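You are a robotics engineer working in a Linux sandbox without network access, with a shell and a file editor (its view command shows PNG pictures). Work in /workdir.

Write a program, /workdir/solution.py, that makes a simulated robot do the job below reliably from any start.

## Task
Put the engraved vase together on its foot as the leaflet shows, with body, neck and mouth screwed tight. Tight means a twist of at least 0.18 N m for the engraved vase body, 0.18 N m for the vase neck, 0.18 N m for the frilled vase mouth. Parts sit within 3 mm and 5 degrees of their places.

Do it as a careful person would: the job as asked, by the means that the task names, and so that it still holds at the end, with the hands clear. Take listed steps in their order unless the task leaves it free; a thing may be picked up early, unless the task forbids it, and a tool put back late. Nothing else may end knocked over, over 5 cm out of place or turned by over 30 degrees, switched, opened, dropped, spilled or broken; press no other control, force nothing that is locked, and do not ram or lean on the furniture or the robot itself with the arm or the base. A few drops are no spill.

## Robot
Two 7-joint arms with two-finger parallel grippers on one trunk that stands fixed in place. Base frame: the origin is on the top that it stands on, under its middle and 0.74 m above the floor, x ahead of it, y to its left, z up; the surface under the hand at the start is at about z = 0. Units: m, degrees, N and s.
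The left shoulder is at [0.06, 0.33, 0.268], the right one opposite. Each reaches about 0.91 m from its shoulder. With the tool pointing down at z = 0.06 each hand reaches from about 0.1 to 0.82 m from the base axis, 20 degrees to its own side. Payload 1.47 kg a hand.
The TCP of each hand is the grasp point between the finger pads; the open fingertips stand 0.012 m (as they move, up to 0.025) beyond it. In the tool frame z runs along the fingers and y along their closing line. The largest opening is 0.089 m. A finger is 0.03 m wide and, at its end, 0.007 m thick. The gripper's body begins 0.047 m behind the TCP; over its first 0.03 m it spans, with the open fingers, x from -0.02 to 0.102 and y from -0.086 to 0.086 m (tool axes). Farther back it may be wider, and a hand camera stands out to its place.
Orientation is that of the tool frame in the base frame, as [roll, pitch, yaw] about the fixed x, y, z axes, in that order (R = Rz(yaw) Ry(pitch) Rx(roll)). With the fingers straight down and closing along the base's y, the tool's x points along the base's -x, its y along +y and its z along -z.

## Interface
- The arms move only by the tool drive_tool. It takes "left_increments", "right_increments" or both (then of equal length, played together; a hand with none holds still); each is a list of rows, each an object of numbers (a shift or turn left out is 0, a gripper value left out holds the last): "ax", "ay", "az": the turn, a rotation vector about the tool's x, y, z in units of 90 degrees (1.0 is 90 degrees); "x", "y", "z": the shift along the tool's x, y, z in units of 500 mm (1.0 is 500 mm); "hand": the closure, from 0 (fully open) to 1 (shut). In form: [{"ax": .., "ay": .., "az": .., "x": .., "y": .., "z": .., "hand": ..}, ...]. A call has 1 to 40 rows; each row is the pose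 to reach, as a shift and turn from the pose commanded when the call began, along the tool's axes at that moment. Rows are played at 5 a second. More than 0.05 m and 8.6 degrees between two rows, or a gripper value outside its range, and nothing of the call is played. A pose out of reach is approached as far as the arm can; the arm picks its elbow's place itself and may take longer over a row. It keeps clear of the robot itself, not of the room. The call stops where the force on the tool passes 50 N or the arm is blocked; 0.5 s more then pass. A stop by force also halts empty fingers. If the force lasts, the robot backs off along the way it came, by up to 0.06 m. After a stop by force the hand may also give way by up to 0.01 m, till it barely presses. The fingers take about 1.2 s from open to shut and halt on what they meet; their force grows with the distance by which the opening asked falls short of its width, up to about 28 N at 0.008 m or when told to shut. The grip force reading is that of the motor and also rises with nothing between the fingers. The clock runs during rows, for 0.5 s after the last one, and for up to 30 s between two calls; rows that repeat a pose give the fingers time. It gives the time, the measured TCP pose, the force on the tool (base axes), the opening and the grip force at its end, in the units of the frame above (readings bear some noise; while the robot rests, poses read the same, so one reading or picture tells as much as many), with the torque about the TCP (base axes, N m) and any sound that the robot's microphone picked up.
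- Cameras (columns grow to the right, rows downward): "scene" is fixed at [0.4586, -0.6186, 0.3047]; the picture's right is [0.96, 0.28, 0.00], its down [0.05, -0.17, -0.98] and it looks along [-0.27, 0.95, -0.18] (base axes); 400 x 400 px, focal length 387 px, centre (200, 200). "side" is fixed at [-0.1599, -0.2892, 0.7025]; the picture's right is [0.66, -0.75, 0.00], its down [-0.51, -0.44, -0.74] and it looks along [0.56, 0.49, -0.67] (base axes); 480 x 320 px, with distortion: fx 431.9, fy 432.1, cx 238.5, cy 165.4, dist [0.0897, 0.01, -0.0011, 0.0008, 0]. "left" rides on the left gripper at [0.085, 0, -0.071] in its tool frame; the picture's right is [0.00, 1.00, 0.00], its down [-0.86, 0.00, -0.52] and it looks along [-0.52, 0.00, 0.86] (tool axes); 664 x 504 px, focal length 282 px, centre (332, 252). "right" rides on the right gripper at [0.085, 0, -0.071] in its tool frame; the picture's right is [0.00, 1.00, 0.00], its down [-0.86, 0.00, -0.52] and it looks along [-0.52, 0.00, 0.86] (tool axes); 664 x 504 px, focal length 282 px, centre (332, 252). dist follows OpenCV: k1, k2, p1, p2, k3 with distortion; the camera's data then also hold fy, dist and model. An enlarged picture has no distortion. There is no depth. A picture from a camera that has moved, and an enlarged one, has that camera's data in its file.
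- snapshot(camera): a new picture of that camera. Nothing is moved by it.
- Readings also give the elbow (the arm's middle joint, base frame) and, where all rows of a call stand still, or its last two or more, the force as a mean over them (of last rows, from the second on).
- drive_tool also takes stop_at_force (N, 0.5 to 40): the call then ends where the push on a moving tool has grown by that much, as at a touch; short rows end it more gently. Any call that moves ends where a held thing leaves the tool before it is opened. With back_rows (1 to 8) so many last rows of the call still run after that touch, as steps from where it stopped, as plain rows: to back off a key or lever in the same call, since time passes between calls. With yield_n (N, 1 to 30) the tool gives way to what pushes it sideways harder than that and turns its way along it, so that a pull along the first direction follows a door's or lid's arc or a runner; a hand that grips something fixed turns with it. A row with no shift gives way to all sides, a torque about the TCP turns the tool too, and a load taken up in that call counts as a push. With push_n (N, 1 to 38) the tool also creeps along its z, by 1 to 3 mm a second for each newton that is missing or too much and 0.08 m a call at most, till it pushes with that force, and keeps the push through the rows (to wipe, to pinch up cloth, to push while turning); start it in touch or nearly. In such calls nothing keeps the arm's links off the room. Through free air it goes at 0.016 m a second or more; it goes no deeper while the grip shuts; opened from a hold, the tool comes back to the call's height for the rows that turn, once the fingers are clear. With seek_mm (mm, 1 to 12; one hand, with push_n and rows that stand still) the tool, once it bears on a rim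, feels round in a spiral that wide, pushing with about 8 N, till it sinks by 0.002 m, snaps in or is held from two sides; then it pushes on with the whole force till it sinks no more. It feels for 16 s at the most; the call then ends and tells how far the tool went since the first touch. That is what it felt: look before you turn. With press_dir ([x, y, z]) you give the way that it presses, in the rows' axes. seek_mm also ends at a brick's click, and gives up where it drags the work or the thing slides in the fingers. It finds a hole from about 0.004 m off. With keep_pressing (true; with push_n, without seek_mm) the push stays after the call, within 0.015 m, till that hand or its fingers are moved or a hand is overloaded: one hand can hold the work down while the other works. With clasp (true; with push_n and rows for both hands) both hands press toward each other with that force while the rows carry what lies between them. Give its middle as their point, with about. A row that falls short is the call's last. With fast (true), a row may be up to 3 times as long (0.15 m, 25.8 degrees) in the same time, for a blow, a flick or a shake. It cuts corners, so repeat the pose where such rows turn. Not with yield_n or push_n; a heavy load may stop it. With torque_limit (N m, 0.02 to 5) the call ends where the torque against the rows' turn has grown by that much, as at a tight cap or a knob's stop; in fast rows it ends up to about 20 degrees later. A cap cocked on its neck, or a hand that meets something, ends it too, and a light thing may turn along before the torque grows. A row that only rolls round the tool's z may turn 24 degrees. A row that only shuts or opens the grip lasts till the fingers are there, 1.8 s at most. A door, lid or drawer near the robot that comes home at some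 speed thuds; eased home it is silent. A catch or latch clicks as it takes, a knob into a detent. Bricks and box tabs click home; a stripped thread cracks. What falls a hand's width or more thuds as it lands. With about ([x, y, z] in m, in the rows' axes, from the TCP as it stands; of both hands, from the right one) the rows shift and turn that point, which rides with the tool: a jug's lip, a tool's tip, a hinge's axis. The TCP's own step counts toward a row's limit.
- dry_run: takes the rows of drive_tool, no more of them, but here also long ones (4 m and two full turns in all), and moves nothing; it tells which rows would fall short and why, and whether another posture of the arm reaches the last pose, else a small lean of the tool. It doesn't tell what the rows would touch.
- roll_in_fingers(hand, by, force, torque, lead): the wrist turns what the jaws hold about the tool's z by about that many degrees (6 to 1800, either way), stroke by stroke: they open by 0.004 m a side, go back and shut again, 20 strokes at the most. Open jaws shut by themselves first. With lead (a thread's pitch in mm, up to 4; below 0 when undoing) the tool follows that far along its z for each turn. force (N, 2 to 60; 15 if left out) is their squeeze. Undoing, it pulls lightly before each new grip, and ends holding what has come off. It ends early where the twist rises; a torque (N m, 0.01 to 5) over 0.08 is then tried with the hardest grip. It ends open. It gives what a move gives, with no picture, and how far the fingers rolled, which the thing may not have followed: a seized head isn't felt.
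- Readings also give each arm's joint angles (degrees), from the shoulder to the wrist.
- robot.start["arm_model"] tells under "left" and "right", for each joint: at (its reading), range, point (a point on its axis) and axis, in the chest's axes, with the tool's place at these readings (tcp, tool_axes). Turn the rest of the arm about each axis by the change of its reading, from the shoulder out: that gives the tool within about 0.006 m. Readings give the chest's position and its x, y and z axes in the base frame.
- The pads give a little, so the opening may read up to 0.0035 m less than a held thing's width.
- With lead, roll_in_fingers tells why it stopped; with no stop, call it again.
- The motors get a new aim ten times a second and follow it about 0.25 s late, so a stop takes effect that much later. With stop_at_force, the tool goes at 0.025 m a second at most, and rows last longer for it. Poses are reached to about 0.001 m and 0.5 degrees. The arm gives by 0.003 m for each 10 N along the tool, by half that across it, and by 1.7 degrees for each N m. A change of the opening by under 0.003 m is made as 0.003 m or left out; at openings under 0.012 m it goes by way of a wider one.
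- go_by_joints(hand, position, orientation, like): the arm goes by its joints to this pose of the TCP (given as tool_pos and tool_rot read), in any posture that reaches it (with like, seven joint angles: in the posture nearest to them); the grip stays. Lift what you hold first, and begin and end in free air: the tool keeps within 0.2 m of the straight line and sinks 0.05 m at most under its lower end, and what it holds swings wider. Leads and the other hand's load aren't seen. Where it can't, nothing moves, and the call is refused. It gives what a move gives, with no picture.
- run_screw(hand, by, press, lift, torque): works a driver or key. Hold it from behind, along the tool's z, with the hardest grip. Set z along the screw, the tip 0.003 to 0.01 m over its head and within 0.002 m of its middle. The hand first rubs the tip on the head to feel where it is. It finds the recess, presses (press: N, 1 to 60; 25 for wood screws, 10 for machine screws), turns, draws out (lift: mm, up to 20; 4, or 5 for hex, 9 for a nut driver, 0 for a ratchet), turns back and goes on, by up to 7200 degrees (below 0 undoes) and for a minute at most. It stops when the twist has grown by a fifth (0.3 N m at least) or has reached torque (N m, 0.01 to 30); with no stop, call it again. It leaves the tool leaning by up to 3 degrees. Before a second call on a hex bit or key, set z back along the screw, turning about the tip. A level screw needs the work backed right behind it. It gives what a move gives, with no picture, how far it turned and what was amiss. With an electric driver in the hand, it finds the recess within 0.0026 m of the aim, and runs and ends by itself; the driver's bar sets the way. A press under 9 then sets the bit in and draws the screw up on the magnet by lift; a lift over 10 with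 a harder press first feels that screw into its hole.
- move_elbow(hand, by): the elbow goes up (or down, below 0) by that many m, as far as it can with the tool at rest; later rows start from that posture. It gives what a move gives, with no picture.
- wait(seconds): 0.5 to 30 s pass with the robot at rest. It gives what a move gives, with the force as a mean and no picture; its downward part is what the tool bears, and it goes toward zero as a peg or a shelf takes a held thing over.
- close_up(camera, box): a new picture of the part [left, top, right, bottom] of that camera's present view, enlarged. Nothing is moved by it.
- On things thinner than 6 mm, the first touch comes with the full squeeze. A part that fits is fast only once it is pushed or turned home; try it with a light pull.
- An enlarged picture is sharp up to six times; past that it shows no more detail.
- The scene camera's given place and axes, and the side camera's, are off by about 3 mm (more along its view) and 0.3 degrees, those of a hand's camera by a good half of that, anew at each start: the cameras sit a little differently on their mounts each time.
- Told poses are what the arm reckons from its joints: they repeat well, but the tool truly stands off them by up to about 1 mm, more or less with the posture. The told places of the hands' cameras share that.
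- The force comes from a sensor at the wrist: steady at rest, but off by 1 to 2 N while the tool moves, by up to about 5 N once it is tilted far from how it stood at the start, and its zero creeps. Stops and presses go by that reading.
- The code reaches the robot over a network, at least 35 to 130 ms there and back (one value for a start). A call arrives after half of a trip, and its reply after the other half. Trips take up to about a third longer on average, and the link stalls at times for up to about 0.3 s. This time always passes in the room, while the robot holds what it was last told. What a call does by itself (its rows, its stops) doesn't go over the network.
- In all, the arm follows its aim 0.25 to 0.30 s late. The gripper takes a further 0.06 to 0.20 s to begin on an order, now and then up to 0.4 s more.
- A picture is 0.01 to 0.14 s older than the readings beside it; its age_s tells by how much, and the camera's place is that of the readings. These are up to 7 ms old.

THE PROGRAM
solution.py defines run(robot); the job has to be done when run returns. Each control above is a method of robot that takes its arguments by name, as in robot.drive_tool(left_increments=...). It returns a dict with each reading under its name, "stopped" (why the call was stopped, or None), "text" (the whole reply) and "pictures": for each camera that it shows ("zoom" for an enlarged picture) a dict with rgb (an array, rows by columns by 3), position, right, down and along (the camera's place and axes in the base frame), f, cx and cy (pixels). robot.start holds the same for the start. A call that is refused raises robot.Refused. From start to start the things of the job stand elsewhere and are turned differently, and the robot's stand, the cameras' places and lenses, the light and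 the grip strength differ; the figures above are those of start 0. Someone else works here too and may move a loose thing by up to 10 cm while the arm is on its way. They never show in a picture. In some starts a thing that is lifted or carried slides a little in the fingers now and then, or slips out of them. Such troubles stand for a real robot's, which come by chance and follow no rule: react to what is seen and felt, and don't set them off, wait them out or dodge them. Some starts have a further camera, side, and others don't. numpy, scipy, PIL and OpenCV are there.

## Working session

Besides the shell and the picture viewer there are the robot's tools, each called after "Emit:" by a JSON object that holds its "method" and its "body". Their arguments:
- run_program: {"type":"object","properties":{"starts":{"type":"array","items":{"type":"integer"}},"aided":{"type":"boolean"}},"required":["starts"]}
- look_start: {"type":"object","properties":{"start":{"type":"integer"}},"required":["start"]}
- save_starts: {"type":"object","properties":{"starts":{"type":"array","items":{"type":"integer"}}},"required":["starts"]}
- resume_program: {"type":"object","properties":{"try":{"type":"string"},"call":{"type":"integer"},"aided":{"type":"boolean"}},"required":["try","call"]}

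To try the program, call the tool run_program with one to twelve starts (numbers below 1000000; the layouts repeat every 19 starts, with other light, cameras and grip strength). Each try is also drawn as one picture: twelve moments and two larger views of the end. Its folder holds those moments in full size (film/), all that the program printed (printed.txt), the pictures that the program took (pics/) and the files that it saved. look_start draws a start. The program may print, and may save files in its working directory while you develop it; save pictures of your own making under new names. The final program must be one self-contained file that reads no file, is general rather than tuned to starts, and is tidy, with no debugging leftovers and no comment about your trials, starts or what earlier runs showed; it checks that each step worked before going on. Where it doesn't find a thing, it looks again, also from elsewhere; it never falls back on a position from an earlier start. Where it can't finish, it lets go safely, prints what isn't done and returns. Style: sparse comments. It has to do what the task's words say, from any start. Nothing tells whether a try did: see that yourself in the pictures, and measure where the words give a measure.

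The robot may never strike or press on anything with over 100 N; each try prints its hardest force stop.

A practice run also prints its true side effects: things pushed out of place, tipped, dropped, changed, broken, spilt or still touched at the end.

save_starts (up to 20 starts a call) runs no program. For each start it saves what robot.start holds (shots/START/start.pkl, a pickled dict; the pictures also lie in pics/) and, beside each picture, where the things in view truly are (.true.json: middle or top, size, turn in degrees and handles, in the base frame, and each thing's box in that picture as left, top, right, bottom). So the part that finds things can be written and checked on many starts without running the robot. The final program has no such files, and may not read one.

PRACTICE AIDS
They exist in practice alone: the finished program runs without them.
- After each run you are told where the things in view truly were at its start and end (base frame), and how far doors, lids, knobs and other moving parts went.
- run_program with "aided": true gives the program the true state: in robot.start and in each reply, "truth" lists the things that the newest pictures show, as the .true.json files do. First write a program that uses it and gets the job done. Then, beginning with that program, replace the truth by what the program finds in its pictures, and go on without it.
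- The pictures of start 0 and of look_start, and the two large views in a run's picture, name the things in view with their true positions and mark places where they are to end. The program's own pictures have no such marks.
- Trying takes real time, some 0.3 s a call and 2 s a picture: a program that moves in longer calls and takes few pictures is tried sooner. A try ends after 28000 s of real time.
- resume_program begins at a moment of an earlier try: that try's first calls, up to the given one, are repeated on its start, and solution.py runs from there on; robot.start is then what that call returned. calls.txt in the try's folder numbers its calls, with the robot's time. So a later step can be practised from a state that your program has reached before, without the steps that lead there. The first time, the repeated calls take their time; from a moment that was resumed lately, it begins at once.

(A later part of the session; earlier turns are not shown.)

View /workdir/runs/042_start405/film.png

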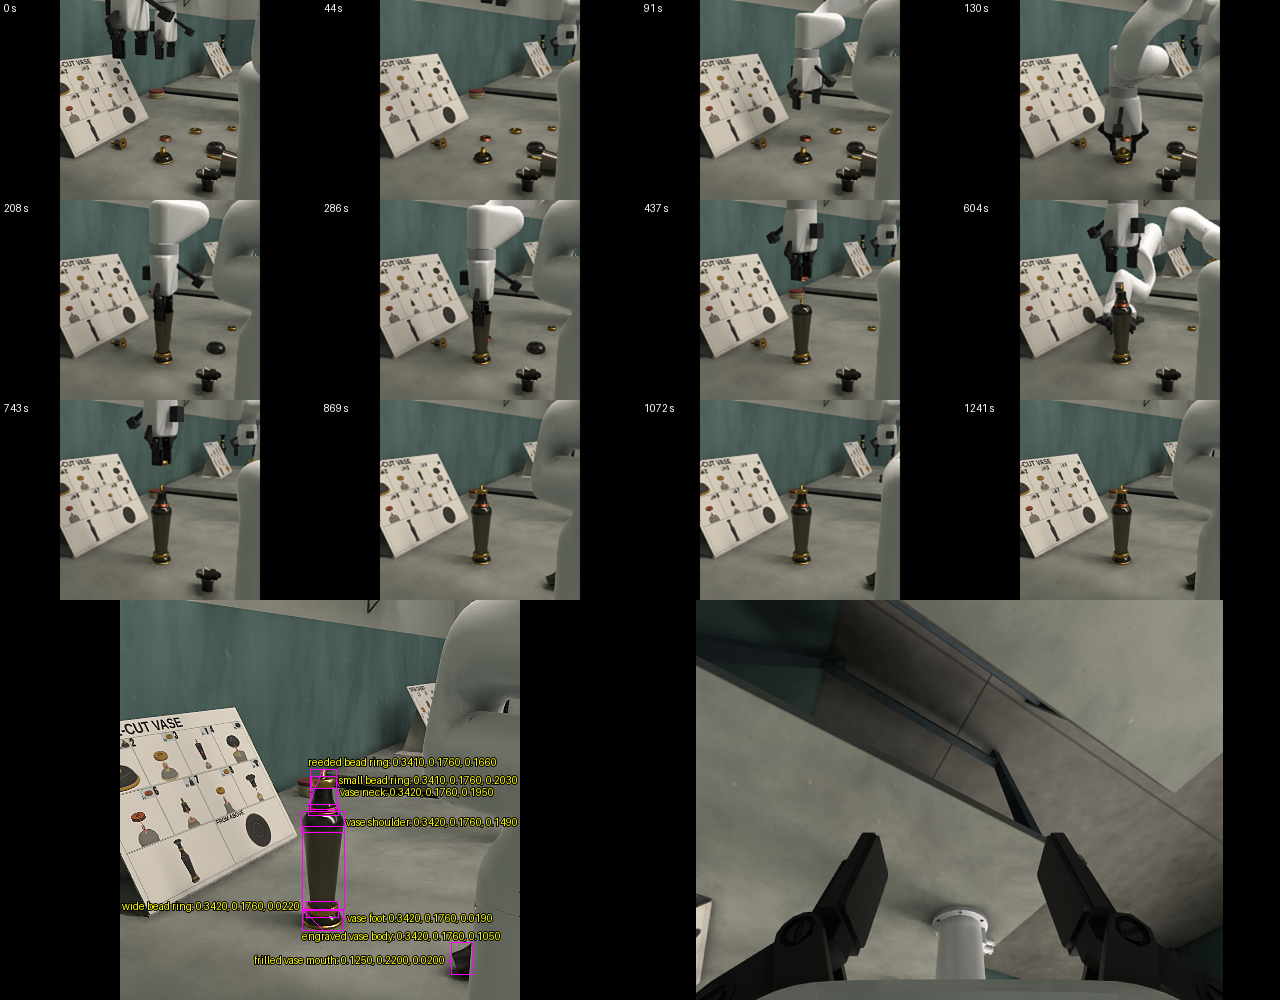

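View /workdir/runs/042_start417/film.png

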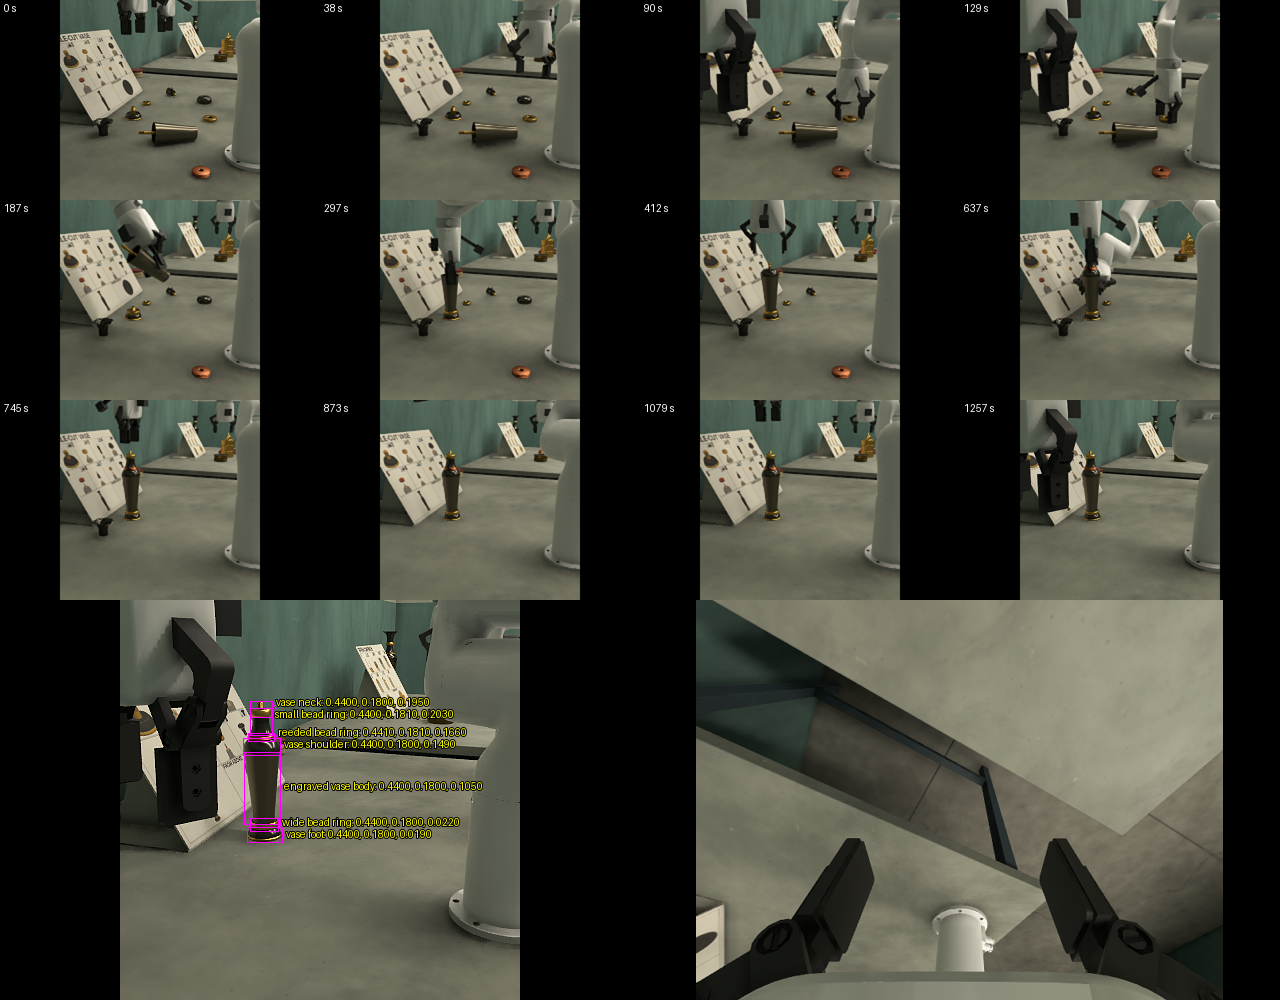

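```bash
cd /workdir && cat src/h_hand.py
```

```text
# ---------------------------------------------------------------- taking and putting down

HOVER = 0.07
# The leans to a part's axis at which it is taken, by its tilt of rest.
LEANS = {**{(part, 0): (15, 25, 30) for part in PARTS}, (BODY, 0): (45, 65), (BODY, 84.7): (45, 51, 64, 72),
         (NECK, 99.9): (45, 50, 55, 60), (MOUTH, 66.9): (25, 40, 55)}


class Grip:
    """A way to hold a part: its pose in the tool frame, and its width between the pads."""

    def __init__(self, part, pose, width, cost=0.0):
        self.part, self.pose, self.width, self.cost = part, pose, width, cost
        self.opening = min(FULL, max(width + 0.022, 2 * part.radius + 0.012))

    @classmethod
    def from_above(cls, part, cost=0.0):
        height, width = TOP_GRIP[part]
        return cls(part, Pose((0, 0, height + fingertip(width)), -UP), width, cost)

    @classmethod
    def from_below(cls, part):
        height, width = BOTTOM_GRIP[part]
        return cls(part, Pose((0, 0, fingertip(width) - height), UP), width)

    @classmethod
    def slanted(cls, part, pose, lean, side, to_stand=True):
        """The surest hold, at a lean to the part's axis, that keeps the fingers off the table."""
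        axis = np.array([side * np.sin(np.radians(lean)), 0, -np.cos(np.radians(lean))])
        heights, deepest = HOLDS[part]
        best = None
        for height in heights:
            width = 2 * part.radius_at(height)
            stands = [(height, np.radians(-lean))] * to_stand
            if pose.axis[2] < 0.9:
                stands.append((pose.at(height)[2], np.radians(angle(pose.axis, UP) - lean)))
            for aside in np.linspace(-0.01, 0.01, 11):
                depth = min(deepest, *((z - 0.002 - 0.015 * abs(np.sin(t)) + aside * np.sin(t)) / np.cos(t)
                                       for z, t in stands))
                merit = min(depth, 0.015 - abs(aside)) - 0.01 * abs(aside)
                grip = cls(part, Pose((side * aside, 0, fingertip(width) - depth) - height * axis, axis), width)
                palm = np.array([ball for ball in hand_balls(width) if ball[2] < -0.035])
                palm_gap = (part.distance(palm[:, :3], grip.pose) - palm[:, 3]).min()
                if palm_gap > 0.005 and (best is None or merit > best[0]):
                    best = merit, grip
        if best is None or best[0] < 0.001:
            return None
        blocks_view = part is BODY and side > 0
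        best[1].cost = 0.01 * lean + 150 * max(0, min(deepest, 0.006) - best[0]) + 0.4 * blocks_view
        return best[1]

    def tool(self, pose, roll):
        """The tool's pose for the part's, rolled about the part's axis."""
        R = frame(pose.axis, UP if abs(pose.axis[2]) < 0.9 else heading(0)) @ turn(UP, roll)
        R = R @ frame(self.pose.axis, -UP if abs(self.pose.axis[2]) < 0.99 else heading(0)).T
        return pose.p - R @ self.pose.p, R


def takes(arm, pose, grips):
    """The ways to take a resting part with the grips: (cost, (grip, roll), posture), best first."""
    ways = []
    for grip in grips:
        rolls = range(-180, 180, 20) if abs(pose.axis[2]) > 0.9 else [0]
        targets = [(*grip.tool(pose, roll), grip.cost) for roll in rolls]
        ways += [(cost, (grip, rolls[i]), q)
                 for cost, i, q in arm.plan(targets, HOVER, hand_balls(grip.opening), [grip.part])]
    return sorted(ways, key=lambda way: way[0])


def by_cost(ways_of):
    """The arms with their ways, the one with the cheapest way first."""
    return sorted(ways_of.items(), key=lambda item: item[1][0][0] if item[1] else np.inf)


def overhead(arm, spot, low, high, width=FULL, skip=(), least=0.003):
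    """The ways to point down over a spot, free to roll and to sink from high to low."""
    out = bearing(spot - arm.base)
    targets = [(spot * [1, 1, 0] + low * UP, downward(out + aside), 0) for aside in (0, -60, 60)]
    return arm.plan(targets, high - low, rolled_balls(width), skip, least)


def calibrate(arm):
    """Measures how the hand's camera sits, by rolling the wrist over a standing part."""
    room = arm.cell.room
    for part in (REEDED, WIDE, SMALL, room.vase, SHOULDER):
        if arm.eye.calibrated:
            return
        pose = room.poses.get(part)
        ways = pose and overhead(arm, pose.p, part.height + 0.05, part.height + 0.15)
        if not ways:
            continue
        arm.jaws(FULL)
        arm.take_up(ways)
        pose = look_at(arm, part)
        rounds = []
        for height, rolls in ((0.15, (-110, 0, 110)), (0.05, (110, 0, -110))):
            arm.line(pose.at(part.height + height))
            rounds.append([])
            for roll in rolls:
                arm.wind(roll)
                rounds[-1].append(arm.eye.at(part, pose, 0.012))
        arm.line(pose.at(part.height + 0.12))
        arm.eye.calibrate(rounds, part, pose)
    if not arm.eye.calibrated:
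        raise Trouble(f"the {arm.name} camera's seat could not be measured")


def look_at(arm, part):
    """The pose of a loose part, from a close picture."""
    room = arm.cell.room
    pose = room.poses[part]
    tilt, view = part.rest_tilt(pose), arm.eye.at(part, pose, 0.012)
    screens = [(other, at) for other, at in room.poses.items() if other is not part and length(at.p - pose.p) < 0.25]
    if part.aloft(pose):
        pose, score = fit([view], part, pose, near(pose, 0.001, 2), 0.002, screens)
    else:
        pose, score = settle(view, part, tilt, pose, 0.012, screens)
        pose = part.at_rest(pose.at(part.height / 2), tilt, bearing(pose.axis))
    if score < 0.3:
        raise (VaseGone if part is room.vase else Trouble)(f"the {part.name} is not where it was")
    return pose


def look_in_hand(arm):
    """Measures how the held part sits in the fingers: about as it did, or slid and swung."""
    part = arm.held
    view = arm.eye.at(part, arm.in_hand.out_of(arm.p, arm.R), 0.012)
    guess = arm.in_hand.out_of(*view.tool)
    z = view.tool[1][:, 2]
    steady = near(guess, 0.003, 0.3)
    pose, score = fit([view], part, guess, lambda new: np.r_[steady(new), (new.p - guess.p) @ z / 0.0002], 0.003)
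    starts = [guess, Sweep(view, guess.p, 1800, 0.01).slide(part, guess)[0]]
    if score < 0.8:
        starts += [Pose(guess.p - drop * UP, guess.axis) for drop in np.arange(-0.002, 0.0121, 0.002)]
    if score < 0.4:
        pads = view.tool[0] + 0.01 * z
        swings = [turn(view.tool[1][:, 1], degrees) for degrees in (-6, 6, -12, 12, -20, 20)]
        starts += [Pose(pads + swing @ (guess.p - pads), swing @ guess.axis) for swing in swings]
    slid = max((fit([view], part, start, near(start, 0.004, 5), 0.003) for start in starts),
               key=lambda result: result[1])
    if slid[1] > 1.1 * score:
        pose, score = fit([view], part, slid[0], near(slid[0], 0.004, 5), 0.0015)
    if score < 0.25:
        raise Trouble(f"the {part.name} does not sit in the fingers as it should")
    arm.in_hand = pose.into(*view.tool)


def push(arm, goal, force, step=0.001):
    """Goes straight to goal, unless something holds against that with about this force. Tells whether it did."""
    for _ in range(6):
        before = arm.p
        if not arm.line(goal, step=step, stop_at_force=force)["stopped"]:
            return False
        if length(arm.p - before) < 0.0015:
            break
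    return True


def pick(arm, part, ways):
    """Takes a part up by one of the ways. Tells whether the arm could get there."""
    room = arm.cell.room
    arm.jaws(ways[0][1][0].opening)
    try:
        grip, roll = arm.take_up(ways)
    except NoWay:
        return False
    for _ in range(3):
        before, room.poses[part] = room.poses[part], look_at(arm, part)
        p, R = grip.tool(room.poses[part], roll)
        if length(room.poses[part].p - before.p) < 0.002:
            break
        arm.line(p - HOVER * R[:, 2], R)
    arm.way_out = grip.opening, HOVER
    arm.line(p - 0.05 * R[:, 2], R, width=grip.opening)
    push(arm, p, 5, 0.004)
    if length(arm.p - p) > 0.003:
        raise Trouble(f"the fingers met something on their way to the {part.name}")
    if not -0.006 < arm.jaws(grip.width - 0.012) - grip.width < 0.008:
        raise Trouble(f"the fingers missed the {part.name}")
    arm.held, arm.in_hand, arm.held_width = part, room.poses.pop(part).into(arm.p, arm.R), arm.width
    arm.line(arm.p + 0.02 * UP)
    arm.line(arm.p - 0.04 * arm.R[:, 2])
    look_in_hand(arm)
    arm.way_out = None
    return True


def tool_for(arm, pose):
    """The nearest tool pose that brings the held part to a pose."""
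    R = align(arm.R @ arm.in_hand.axis, pose.axis) @ arm.R
    return pose.p - R @ arm.in_hand.p, R


def free_spots(cell, part, start, arms):
    """Clear places on the table, handy for the arms and not far from start: (place, cost), best first."""
    room = cell.room
    grid = np.array([(x, y, 0.0) for x in np.arange(0.12, 0.5, 0.015) for y in np.arange(-0.36, 0.58, 0.015)])
    gap = np.min([room.distance(grid + height * UP, [part]) for height in (0.004, 0.02, 0.1)], 0) - part.radius
    cost = 30 * np.maximum(0, 0.08 - gap) + np.linalg.norm(grid - start * [1, 1, 0], axis=1) + 100 * (gap < 0.02)
    if part is not room.vase and room.vase in room.poses:
        cost += 15 * np.maximum(0, 0.18 - np.linalg.norm(grid - room.poses[room.vase].p, axis=1))
    for arm in cell.arms.values():
        cost += 15 * np.maximum(0, 0.24 - np.linalg.norm(grid - arm.base, axis=1))
    for group in arms:
        reaches = np.array([np.linalg.norm(grid - arm.base, axis=1) for arm in group])
        cost += 15 * np.maximum(0, abs(reaches - 0.44) - 0.1).min(0)
    spots = []
    for i in np.argsort(cost):
        if cost[i] < 100 and len(spots) < 8 and all(length(grid[i] - spot) > 0.06 for spot, _ in spots):
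            spots.append((grid[i], cost[i]))
    return spots


def landings(arm, grip, rests):
    """The ways to bring a part, held with a grip, to one of the rests (pose, roll, cost)."""
    targets = [(*grip.tool(pose, roll), cost) for pose, roll, cost in rests]
    tool = np.vstack([hand_balls(grip.opening), grip.part.balls(grip.pose)])
    return [(cost, rests[i][0], q) for cost, i, q in arm.plan(targets, HOVER, tool, [grip.part])]


def standing(spots):
    return [(Pose(spot), roll, cost) for spot, cost in spots for roll in range(0, 360, 30)]


def put_down(arm, rests):
    part = arm.held
    grip = Grip(part, arm.in_hand, arm.held_width)
    pose = arm.take_up(landings(arm, grip, rests))
    look_in_hand(arm)
    p, R = tool_for(arm, pose)
    arm.way_out = grip.opening, HOVER + 0.01
    arm.line(p + 0.03 * UP, R)
    push(arm, p + 0.005 * UP, 4, 0.003)
    push(arm, p - 0.004 * UP, 3, 0.0006)
    if arm.p[2] > p[2] + 0.003:
        look_in_hand(arm)
        if part.aloft(arm.in_hand.out_of(arm.p, arm.R)):
            raise Trouble(f"something is in the way where the {part.name} is to stand")
    arm.cell.room.poses[part], arm.held = pose, None
    arm.back_out()


def slanted_grips(part, pose):
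    leans = LEANS.get((part, part.rest_tilt(pose)), ())
    return [grip for lean in leans for side in (1, -1) if (grip := Grip.slanted(part, pose, lean, side))]


def handy_rests(cell, part, tilt, spots):
    """Poses on the spots from which a lying part is easily stood up: (pose, cost)."""
    rests = [(part.at_rest(spot, tilt, yaw), cost) for spot, cost in spots for yaw in range(0, 360, 30)]
    costs = {}
    for grip in slanted_grips(part, rests[0][0])[:2]:
        targets = [(*grip.tool(pose, 0), cost) for pose, cost in rests]
        for arm in cell.arms.values():
            for cost, i, _ in arm.plan(targets, HOVER, hand_balls(grip.opening), [part], 0.01):
                costs[i] = min(cost, costs.get(i, cost))
    return [(rests[i][0], costs[i]) for i in sorted(costs, key=costs.get)[:30]]


def carry(cell, part, grips, rests):
    """Moves a part to one of the rests, which depend on the grip's roll. Tells whether a hand could."""
    pose = cell.room.poses[part]
    options = [(ways, arm) for grip in grips for arm in cell.arms.values() if (ways := takes(arm, pose, [grip]))]
    for ways, arm in sorted(options, key=lambda option: option[0][0][0]):
        grip, roll = ways[0][1]
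        if landings(arm, grip, rests(roll)) and pick(arm, part, ways):
            put_down(arm, rests(roll))
            return True
    return False


def hand_over(giver):
    """Passes a part that is held from below to the other hand, which takes it from above."""
    part, taker, stand_off = giver.held, giver.other, 0.18
    held, grip = Grip(part, giver.in_hand, giver.held_width), Grip.from_above(part)

    def crosswise(pose, roll, beside):
        targets = [(*grip.tool(pose, roll + quarter), 0) for quarter in (90, -90)]
        ways = taker.plan(targets, stand_off, hand_balls(grip.opening), least=-0.02, beside=beside)
        return [(cost, targets[i][:2], q) for cost, i, q in ways]

    meetings = [(Pose((x, 0, 0.25), taker.base - giver.base - dip * UP), roll)
                for x in (0.28, 0.36) for dip in (0, 0.3) for roll in range(0, 360, 45)]
    ways = giver.plan([(*held.tool(*meeting), 0) for meeting in meetings])
    roll = meetings[giver.take_up([way for way in ways[:20] if crosswise(*meetings[way[1]], way[2])])][1]
    look_in_hand(giver)
    pose = giver.in_hand.out_of(giver.p, giver.R)
    taker.jaws(grip.opening)
    p, R = taker.take_up(crosswise(pose, roll, giver.q), alone=False)
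    taker.way_out = grip.opening, stand_off
    taker.line(p - 0.06 * R[:, 2], R)
    push(taker, p, 4, 0.004)
    if length(taker.p - p) > 0.003 or not -0.006 < taker.jaws(grip.width - 0.012) - grip.width < 0.008:
        raise Trouble(f"the {part.name} could not be handed over")
    taker.held, taker.in_hand, taker.held_width = part, pose.into(taker.p, taker.R), taker.width
    giver.held, giver.way_out = None, (held.opening, HOVER)
    giver.back_out()
    taker.back_out()
    look_in_hand(taker)


def shift(cell, part, spots):
    """Stands a part upright on one of the spots; a part that lies awkwardly is only laid down better."""
    pose = cell.room.poses[part]
    tilt = part.rest_tilt(pose)
    if tilt > 170:
        for arm, ways in by_cost({arm: takes(arm, pose, [Grip.from_below(part)]) for arm in cell.arms.values()}):
            if ways and pick(arm, part, ways):
                hand_over(arm)
                return put_down(arm.other, standing(free_spots(cell, part, arm.other.p, [[arm.other]])))
    if carry(cell, part, slanted_grips(part, pose) + [Grip.from_above(part)] * (tilt == 0), lambda _: standing(spots)):
        return
    if 10 < tilt < 170 and spots:
        rests = handy_rests(cell, part, tilt, spots)
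        grips = [Grip.slanted(part, pose, tilt + aslant, side, False) for aslant in (0, -25, 25) for side in (1, -1)]
        if carry(cell, part, [grip for grip in grips if grip], lambda roll: [(at, roll, cost) for at, cost in rests]):
            return
    raise Trouble(f"no hand can take the {part.name} as it lies")


def fetch(cell, part, arms):
    """Has one of the arms, each given with a cost, take a part from above. Gives that arm."""
    for _ in range(4):
        pose = cell.room.poses[part]
        if part.rest_tilt(pose) == 0:
            options = {arm: takes(arm, pose, [Grip.from_above(part, cost)]) for arm, cost in arms.items()}
            for arm, ways in by_cost(options):
                if ways and pick(arm, part, ways):
                    return arm
        shift(cell, part, free_spots(cell, part, pose.at(part.height / 2), [arms]))
    raise Trouble(f"no place was found to take the {part.name} from")
```

```bash
cd /workdir && cat src/i_build.py
```

```text
# ---------------------------------------------------------------- putting together

# The twist aimed at (N m) and the least that is accepted. The mouth's twist also passes through the neck's thread.
TIGHT, ENOUGH = 0.30, {BODY: 0.24, NECK: 0.18, MOUTH: 0.24}
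STROKE = 130  # degrees of wrist roll to either side
# For tightening: the TCP's height over the part's underside, the part's width, and the push (N).
# The body is pushed by the palm on its rod, so that the table holds the foot; the neck on its flare.
FIRM_GRIP = {BODY: (0.111, 0.0574, 35), NECK: (0.0295, 0.031, 14), MOUTH: (0.045, 0.0584, 0)}
PRESS_REACH = 0.32  # nearer to its base, an arm chatters when it pushes hard
BASE_BERTH = 0.29  # nearer to an arm's base, its shoulder is in the other hand's way


def over_vase(arm, spot, part, least=0.003):
    """The ways to wait over the vase, from where a part can be lowered onto its seat."""
    grip = Grip.from_above(part)
    low, high = (height + grip.pose.p[2] for height in (SEAT[part], TIP[part] + 0.05))
    return overhead(arm, spot, low, high, grip.opening, [arm.cell.room.vase, part], least)


def side_hold(spot, yaw, dip):
    R = frame(turn(heading(yaw + 90), dip) @ heading(yaw), UP)
    return spot + 0.098 * UP - 0.01 * R[:, 2], R


def side_holds(arm, spot, beside, skip, least=0.003):
    """The ways to hold the vase's body from the side, while the other arm is in the posture beside."""
    choices = [(yaw, dip) for yaw in range(0, 360, 15) for dip in (2, 10)]
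    targets = [(*side_hold(spot, yaw, dip), dip / 20) for yaw, dip in choices]
    ways = arm.plan(targets, HOVER + 0.02, hand_balls(FULL), skip, least, beside)
    return [(cost, choices[i], q) for cost, i, q in ways]


def team(cell, spot, part, skip, least=0.003):
    """The arm best placed to screw a part, its ways, and those of the other arm to hold the body; or None."""
    teams = []
    for arm in cell.arms.values():
        for way in over_vase(arm, spot, part, least)[:1]:
            holds = side_holds(arm.other, spot, way[2], skip, least)
            if holds:
                teams.append((way[0] + holds[0][0], arm, [way], holds))
    return min(teams, key=lambda entry: entry[0])[1:] if teams else None


def pressers(cell, spot, least=0.003):
    """The arms that are well placed to push on the body, with their ways."""
    return {arm: ways for arm in cell.arms.values()
            if length(spot - arm.base) > PRESS_REACH and (ways := over_vase(arm, spot, BODY, least))}


def good_site(cell, spot):
    gone = [part for part in PARTS if part not in (SMALL, MOUTH)]
    return (all(length(spot - arm.base) > BASE_BERTH for arm in cell.arms.values())
            and any(over_vase(arm, spot, WIDE, 0.005) for arm in cell.arms.values())
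            and pressers(cell, spot, 0.02) and team(cell, spot, NECK, gone, 0.02))


def site_foot(cell):
    """Leaves the foot where both arms can work at it."""
    spot = cell.room.poses[FOOT].p
    if not good_site(cell, spot):
        spots = free_spots(cell, FOOT, spot, [[arm] for arm in cell.arms.values()])
        shift(cell, FOOT, [entry for entry in spots if good_site(cell, entry[0])])


def two_views(arm, points):
    """Close pictures of points below the hand, from two sides. Ends with the wrist wound back."""
    views = []
    for roll in (-STROKE + 110, -STROKE):
        arm.wind(roll)
        views.append(arm.eye.close(points, 0.012))
    return views


def look_down(arm, shape, pose, height_error):
    """Measures an upright shape below the hand."""
    rims = shape.rims(pose)
    views = two_views(arm, rims[rims[:, 2] > pose.p[2] + shape.height - 0.06])
    screens = {view: [(arm.held, arm.in_hand.out_of(*view.tool))] for view in views if arm.held}
    top = pose.at(shape.height)
    slides = [Sweep(view, top, 1800, 0.014).slide(shape, pose, screens.get(view, ())) for view in views]
    guesses = [found for found, _ in slides] + [Pose(np.mean([found.p for found, _ in slides], 0))]
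    error = np.array([0.005, 0.005, height_error])
    return max((fit(views, shape, guess, near(guess, error, 0.2), 0.002, screens) for guess in guesses),
               key=lambda result: result[1])


def find_vase(arm):
    room = arm.cell.room
    pose, score = look_down(arm, room.vase, room.poses[room.vase], 0.001)
    if score < 0.3:
        raise VaseGone("the vase is not where it was")
    room.poses[room.vase] = room.vase.at_rest(pose.at(room.vase.height))
    return room.poses[room.vase]


def check_on_vase(arm, part, proud):
    """Sees that a part is on the vase, no more than proud (m) over its seat. Gives its pose."""
    room = arm.cell.room
    pose, score = look_down(arm, part, Pose(room.poses[room.vase].at(SEAT[part] + proud / 4)), 0.004)
    if score < 0.25 or not -0.004 < pose.p[2] - SEAT[part] < proud:
        raise VaseGone(f"the {part.name} is not on its seat")
    room.poses[room.vase] = room.vase.at_rest(pose.at(part.height / 2))
    return pose


def find_askew(arm, part):
    """The pose of a part that has come to hang on the stud's tip, or None."""
    room = arm.cell.room
    tip = room.poses[room.vase].at(TIP[part])
    guesses = [Pose(tip - 0.00007 * tilt * UP, turn(heading(yaw), tilt) @ UP)
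               for tilt in range(10, 71, 10) for yaw in range(0, 360, 15)]
    views = two_views(arm, np.concatenate([part.rims(guess) for guess in guesses]))
    sweeps = [Sweep(view, tip, 1200, 0.005) for view in views]
    guesses.sort(key=lambda guess: -sum(sweep.slide(part, guess)[1] for sweep in sweeps))
    below = [(BUILT[BEFORE[part]], room.poses[room.vase])]
    pose, score = max((fit(views, part, guess, near(guess, 0.004, 8), 0.003, below) for guess in guesses[:10]),
                      key=lambda result: result[1])
    loose = angle(pose.axis, UP) > 10 or pose.p[2] > tip[2] - 0.003
    return pose if score > 0.33 and loose else None


def lower_on_stud(arm):
    """Slips the held part over the stud, till it rests on its seat or on the thread."""
    part = arm.held

    def entered():
        return TIP[part] - arm.in_hand.out_of(arm.p, arm.R).p[2] > 0.0035

    for attempt in range(4):
        vase = find_vase(arm)
        look_in_hand(arm)
        waiting = arm.p
        p, R = tool_for(arm, Pose(vase.at(TIP[part])))
        arm.way_out = Grip.from_above(part).opening, 0.06
        for height in (0.012, 0.006, 0.004, 0.003, 0.002):
            arm.line(p + height * UP, R)
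            if height < 0.005 and length((arm.p - p)[:2]) < 0.0005:
                break
        if length(arm.p - p) > 0.008:
            raise Trouble(f"the {arm.name} hand does not get to the stud")
        lowest = p[2] - (TIP[part] - SEAT[part] + 0.008)
        push(arm, np.r_[p[:2], lowest], 4)
        if not entered():
            look_in_hand(arm)
        if not entered() and attempt > 1:
            arm.drive(arm.rows((0, 0, 0)) * 3, push_n=3, seek_mm=3)
            push(arm, np.r_[arm.p[:2], lowest], 4)
        if entered():
            return
        arm.line(arm.p + 0.008 * UP, step=0.001)
        arm.line(np.r_[arm.p[:2], waiting[2]])
        arm.way_out = None
    raise Trouble(f"the {part.name} does not go onto the stud")


def start_thread(arm):
    """Gives a part that was just set on its thread a first turn about its own axis."""
    axis, middle = -arm.in_hand.axis, arm.in_hand.p - arm.in_hand.axis * arm.in_hand.p[2] / arm.in_hand.axis[2]
    arm.drive(arm.rows((0, 0, 0), 2 * STROKE * axis, swing=8.3), push_n=4, about=middle.tolist())
    arm.cell.turn_left -= 2 * STROKE


def put_on(cell, part):
    room = cell.room
    proud = 0.006 if part in PITCH else 0.0025
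    if part is WIDE and room.vase is FOOT:
        site_foot(cell)
    ways = {arm: over_vase(arm, room.poses[room.vase].p, part) for arm in cell.arms.values()}
    if room.vase is BUILT[part]:
        arm = by_cost(ways)[0][0]
        hover(arm, ways[arm])
        try:
            check_on_vase(arm, part, proud)
            room.poses.pop(part, None)
            return
        except VaseGone:
            pose = room.poses.get(part) or find_askew(arm, part)
            if pose is None:
                raise
            room.poses[part] = pose
            if part.aloft(pose):
                room.built_up_to(BEFORE[part])
    if part not in room.poses:
        raise Trouble(f"the {part.name} has not been found")
    cell.turn_left = THREAD
    arm = fetch(cell, part, {arm: found[0][0] for arm, found in ways.items() if found})
    room.built_up_to(BEFORE[part])
    arm.take_up(ways[arm])
    lower_on_stud(arm)
    arm.held = None
    room.built_up_to(part)
    arm.way_out = arm.way_out[0], room.vase.height + 0.045 - arm.p[2]
    if part in PITCH:
        start_thread(arm)
    arm.back_out()
    check_on_vase(arm, part, proud)


def hover(arm, ways):
    arm.jaws(FULL)
    arm.take_up(ways)


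def hold_body(arm, ways):
    """Holds the vase's body from the side."""
    room = arm.cell.room
    vase = room.vase
    arm.jaws(FULL)
    choice = arm.take_up(ways, alone=False)
    pose = room.poses[vase]
    view = arm.eye.at(vase, pose)
    guess = Sweep(view, pose.at(0.1), 1800, 0.008).slide(vase, pose)[0]
    pose, score = fit([view], vase, guess, near(pose, 0.003, 0.2), 0.002)
    if score < 0.33:
        raise VaseGone("the vase is not where it was")
    p, R = side_hold(pose.at(0.1) * [1, 1, 0], *choice)
    arm.way_out = FULL, HOVER + 0.02
    arm.line(p - 0.06 * R[:, 2], R)
    push(arm, p, 5, 0.005)
    if length(arm.p - p) > 0.003 or not 0.045 < arm.jaws(0.035) < 0.06:
        raise Trouble("the hand did not get hold of the vase's body")


def lean(arm, lift, felt, p, z):
    """A small step up or down under a load, which also takes the tool back to the place p and the direction z."""
    aside = (p - arm.p + 0.0002 * felt) * [1, 1, 0]
    arm.line(arm.p + aside + lift * UP, align(arm.R[:, 2], z) @ arm.R)


def bear_down(arm, force, unloaded):
    """Presses straight down on the vase."""
    p, z = arm.p, arm.R[:, 2]
    for _ in range(20):
        felt = np.array(arm.read("force")) - unloaded
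        if felt[2] > force - 2:
            break
        lean(arm, -min(0.0003 * (force - felt[2]), 0.002), felt, p, z)


def ease_off(arm, unloaded):
    """Takes the push off the vase and lets go of it. Gives the place where it was held."""
    p, z = arm.p, arm.R[:, 2]
    for _ in range(12):
        felt = np.array(arm.read("force")) - unloaded
        if felt[2] < 4:
            break
        lean(arm, min(0.0003 * felt[2], 0.003), felt, p, z)
    arm.jaws(arm.way_out[0])
    arm.line(arm.p + 0.004 * UP)
    return p


def take_hold(arm, part, pose, reach, width, roll=-STROKE):
    """Grips a part on the vase with the wrist wound to roll. Gives the force and the twist felt before."""
    arm.wind(roll)
    p = pose.at(reach)
    arm.line(np.r_[p[:2], arm.p[2]], align(arm.R[:, 2], -UP) @ arm.R, width=width + 0.018)
    arm.way_out = width + 0.018, arm.cell.room.vase.height + 0.045 - p[2]
    push(arm, p, 5, 0.004)
    unloaded = np.array(arm.read("force")), arm.read("wrist_torque")[2]
    if length(arm.p - p) > 0.004 or not -0.006 < arm.jaws(width - 0.012) - width < 0.008:
        raise Trouble(f"the fingers missed the {part.name}")
    return unloaded


def steady(arm):
    """Whether the wrist's torque is free of the chatter that lets the foot creep round."""
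    torques = [arm.cell.call("wait", seconds=0.5 + 0.037 * i)[f"{arm.name}_wrist_torque"] for i in range(4)]
    return np.std(torques, axis=0).max() < 0.05


def draw_tight(arm, lead, unloaded):
    """Turns on in small steps till the twist is there, grows no more or the wrist is at its end. Gives the twist."""
    twists, best = [0.0], 0.0
    while best < TIGHT and arm.wound < STROKE and len(twists) < 90 and sum(twist > 0.13 for twist in twists) < 14:
        degrees = 2.0 if twists[-1] > TIGHT else 3.0 if twists[-1] > 0.1 else 6.0
        arm.roll(degrees, 3, lead * degrees)
        twists.append(arm.read("wrist_torque")[2] - unloaded)
        best = max(best, min(twists[-2:]))
    return best


def screw_home(arm, part, pose):
    """Runs a part down its thread, tightens it, and gives the twist reached."""
    cell, grip, lead = arm.cell, Grip.from_above(part), PITCH[part] / 360
    reach, width, force = FIRM_GRIP[part]

    def move_on(degrees, p):
        cell.turn_left -= degrees
        return Pose(np.r_[p[:2], max(pose.p[2] - lead * degrees, SEAT[part] - 0.001)])

    spare = -30 if part is BODY else 50
    while cell.turn_left > spare + 5:
        unloaded = take_hold(arm, part, pose, grip.pose.p[2] - 0.003, grip.width)
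        degrees = min(cell.turn_left - spare, 2 * STROKE)
        if part is BODY:
            arm.roll(degrees, 15, push_n=6)
        elif arm.roll(degrees, 15, lead * degrees, torque_limit=0.12)["stopped"]:
            cell.turn_left = 0
        pose = move_on(degrees, ease_off(arm, unloaded[0]))
    best = 0.0
    for roll in (-STROKE, -40, -100, 20, -70, -10):
        unloaded = take_hold(arm, part, pose, reach, width, roll)
        bear_down(arm, force, unloaded[0])
        twist = draw_tight(arm, lead, unloaded[1]) if steady(arm) else 0.0
        pose = move_on(arm.wound - roll, ease_off(arm, unloaded[0]))
        if twist >= TIGHT or min(twist, best) >= ENOUGH[part]:
            return max(best, twist)
        best = max(best, twist)
    return best


def tighten(cell, part):
    room = cell.room
    spot = room.poses[room.vase].p
    if part is BODY:
        ways = pressers(cell, spot) or {arm: over_vase(arm, spot, part) for arm in cell.arms.values()}
        arm, ways = by_cost(ways)[0]
        hover(arm, ways)
    else:
        chosen = team(cell, spot, part, [room.vase])
        if not chosen:
            raise Trouble("the arms can't both get at the vase")
        arm, ways, holds = chosen
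        hover(arm, ways)
        check_on_vase(arm, part, 0.006)
        hold_body(arm.other, holds)
    twist = screw_home(arm, part, check_on_vase(arm, part, 0.006))
    arm.back_out()
    arm.other.back_out()
    if twist < ENOUGH[part]:
        raise Trouble(f"the {part.name} took a twist of only {twist:.2f} N m")
    check_on_vase(arm, part, 0.0025)


# ---------------------------------------------------------------- the job

def look_round(cell, _):
    wanted = [part for part in PARTS if part not in cell.room.poses]
    if wanted:
        survey(cell, wanted, wanted)
    if FOOT not in cell.room.poses:
        raise VaseGone("the vase foot was not found")
    for arm in cell.arms.values():
        calibrate(arm)


def lay_aside(arm):
    """Frees a hand that still holds a part."""
    part = arm.held
    try:
        put_down(arm, standing(free_spots(arm.cell, part, arm.p, [[arm]])))
    except Trouble:
        arm.back_out()
        if arm.held:
            spot = free_spots(arm.cell, part, arm.p, [[arm]])[0][0]
            pose = arm.in_hand.out_of(arm.p, arm.R)
            arm.line(arm.p + (spot - pose.at(part.height / 2)) * [1, 1, 0])
            push(arm, arm.p - (part.rims(pose)[:, 2].min() + 0.01) * UP, 4, 0.003)
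            arm.cell.room.poses[part], arm.held = part.at_rest(spot), None
            arm.way_out = FULL, HOVER
    arm.back_out()


def let_go(cell):
    for arm in sorted(cell.arms.values(), key=lambda arm: arm.R[2, 2]):
        arm.back_out()
        if arm.held:
            lay_aside(arm)


def recover(cell, part, step, trouble):
    """Frees the hands and finds out where things are now."""
    room = cell.room
    let_go(cell)
    loose = PARTS[PARTS.index(part) + (step is not put_on):]
    gone = isinstance(trouble, VaseGone)
    needed = [room.vase] * gone + [part] * (step is put_on and (gone or room.vase is not BUILT[part]))
    if step is look_round:
        needed = loose
    found = survey(cell, loose + [room.vase] * (gone or room.vase is FOOT), needed)
    if step is put_on and part in needed and part not in found:
        room.poses.pop(part, None)
        room.built_up_to(part)


def persist(cell, step, part):
    """Tries a step again and again; gives what kept it from working, or None."""
    troubles = []
    while len(troubles) < 16 and sum(isinstance(trouble, VaseGone) for trouble in troubles) < 5:
        cell.failures = len(troubles)
        try:
            if troubles:
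                recover(cell, part, step, troubles[-1])
            step(cell, part)
            return None
        except SETBACKS as error:
            troubles.append(error)
            print(f"Trouble: {error}")
    return troubles[-1]


def run(robot):
    cell = Cell(robot)
    steps = [(look_round, FOOT, "find the parts")]
    for part in PARTS[1:]:
        steps.append((put_on, part, f"put on the {part.name}"))
        if part in PITCH:
            steps.append((tighten, part, f"screw the {part.name} tight"))
    while steps and not persist(cell, *steps[0][:2]):
        steps.pop(0)
    try:
        let_go(cell)
        for arm in cell.arms.values():
            arm.retire()
    except SETBACKS as error:
        print(f"Trouble: {error}")
    print("Not done: " + "; ".join(text for _, _, text in steps) if steps else "The vase is together and tight.")
```

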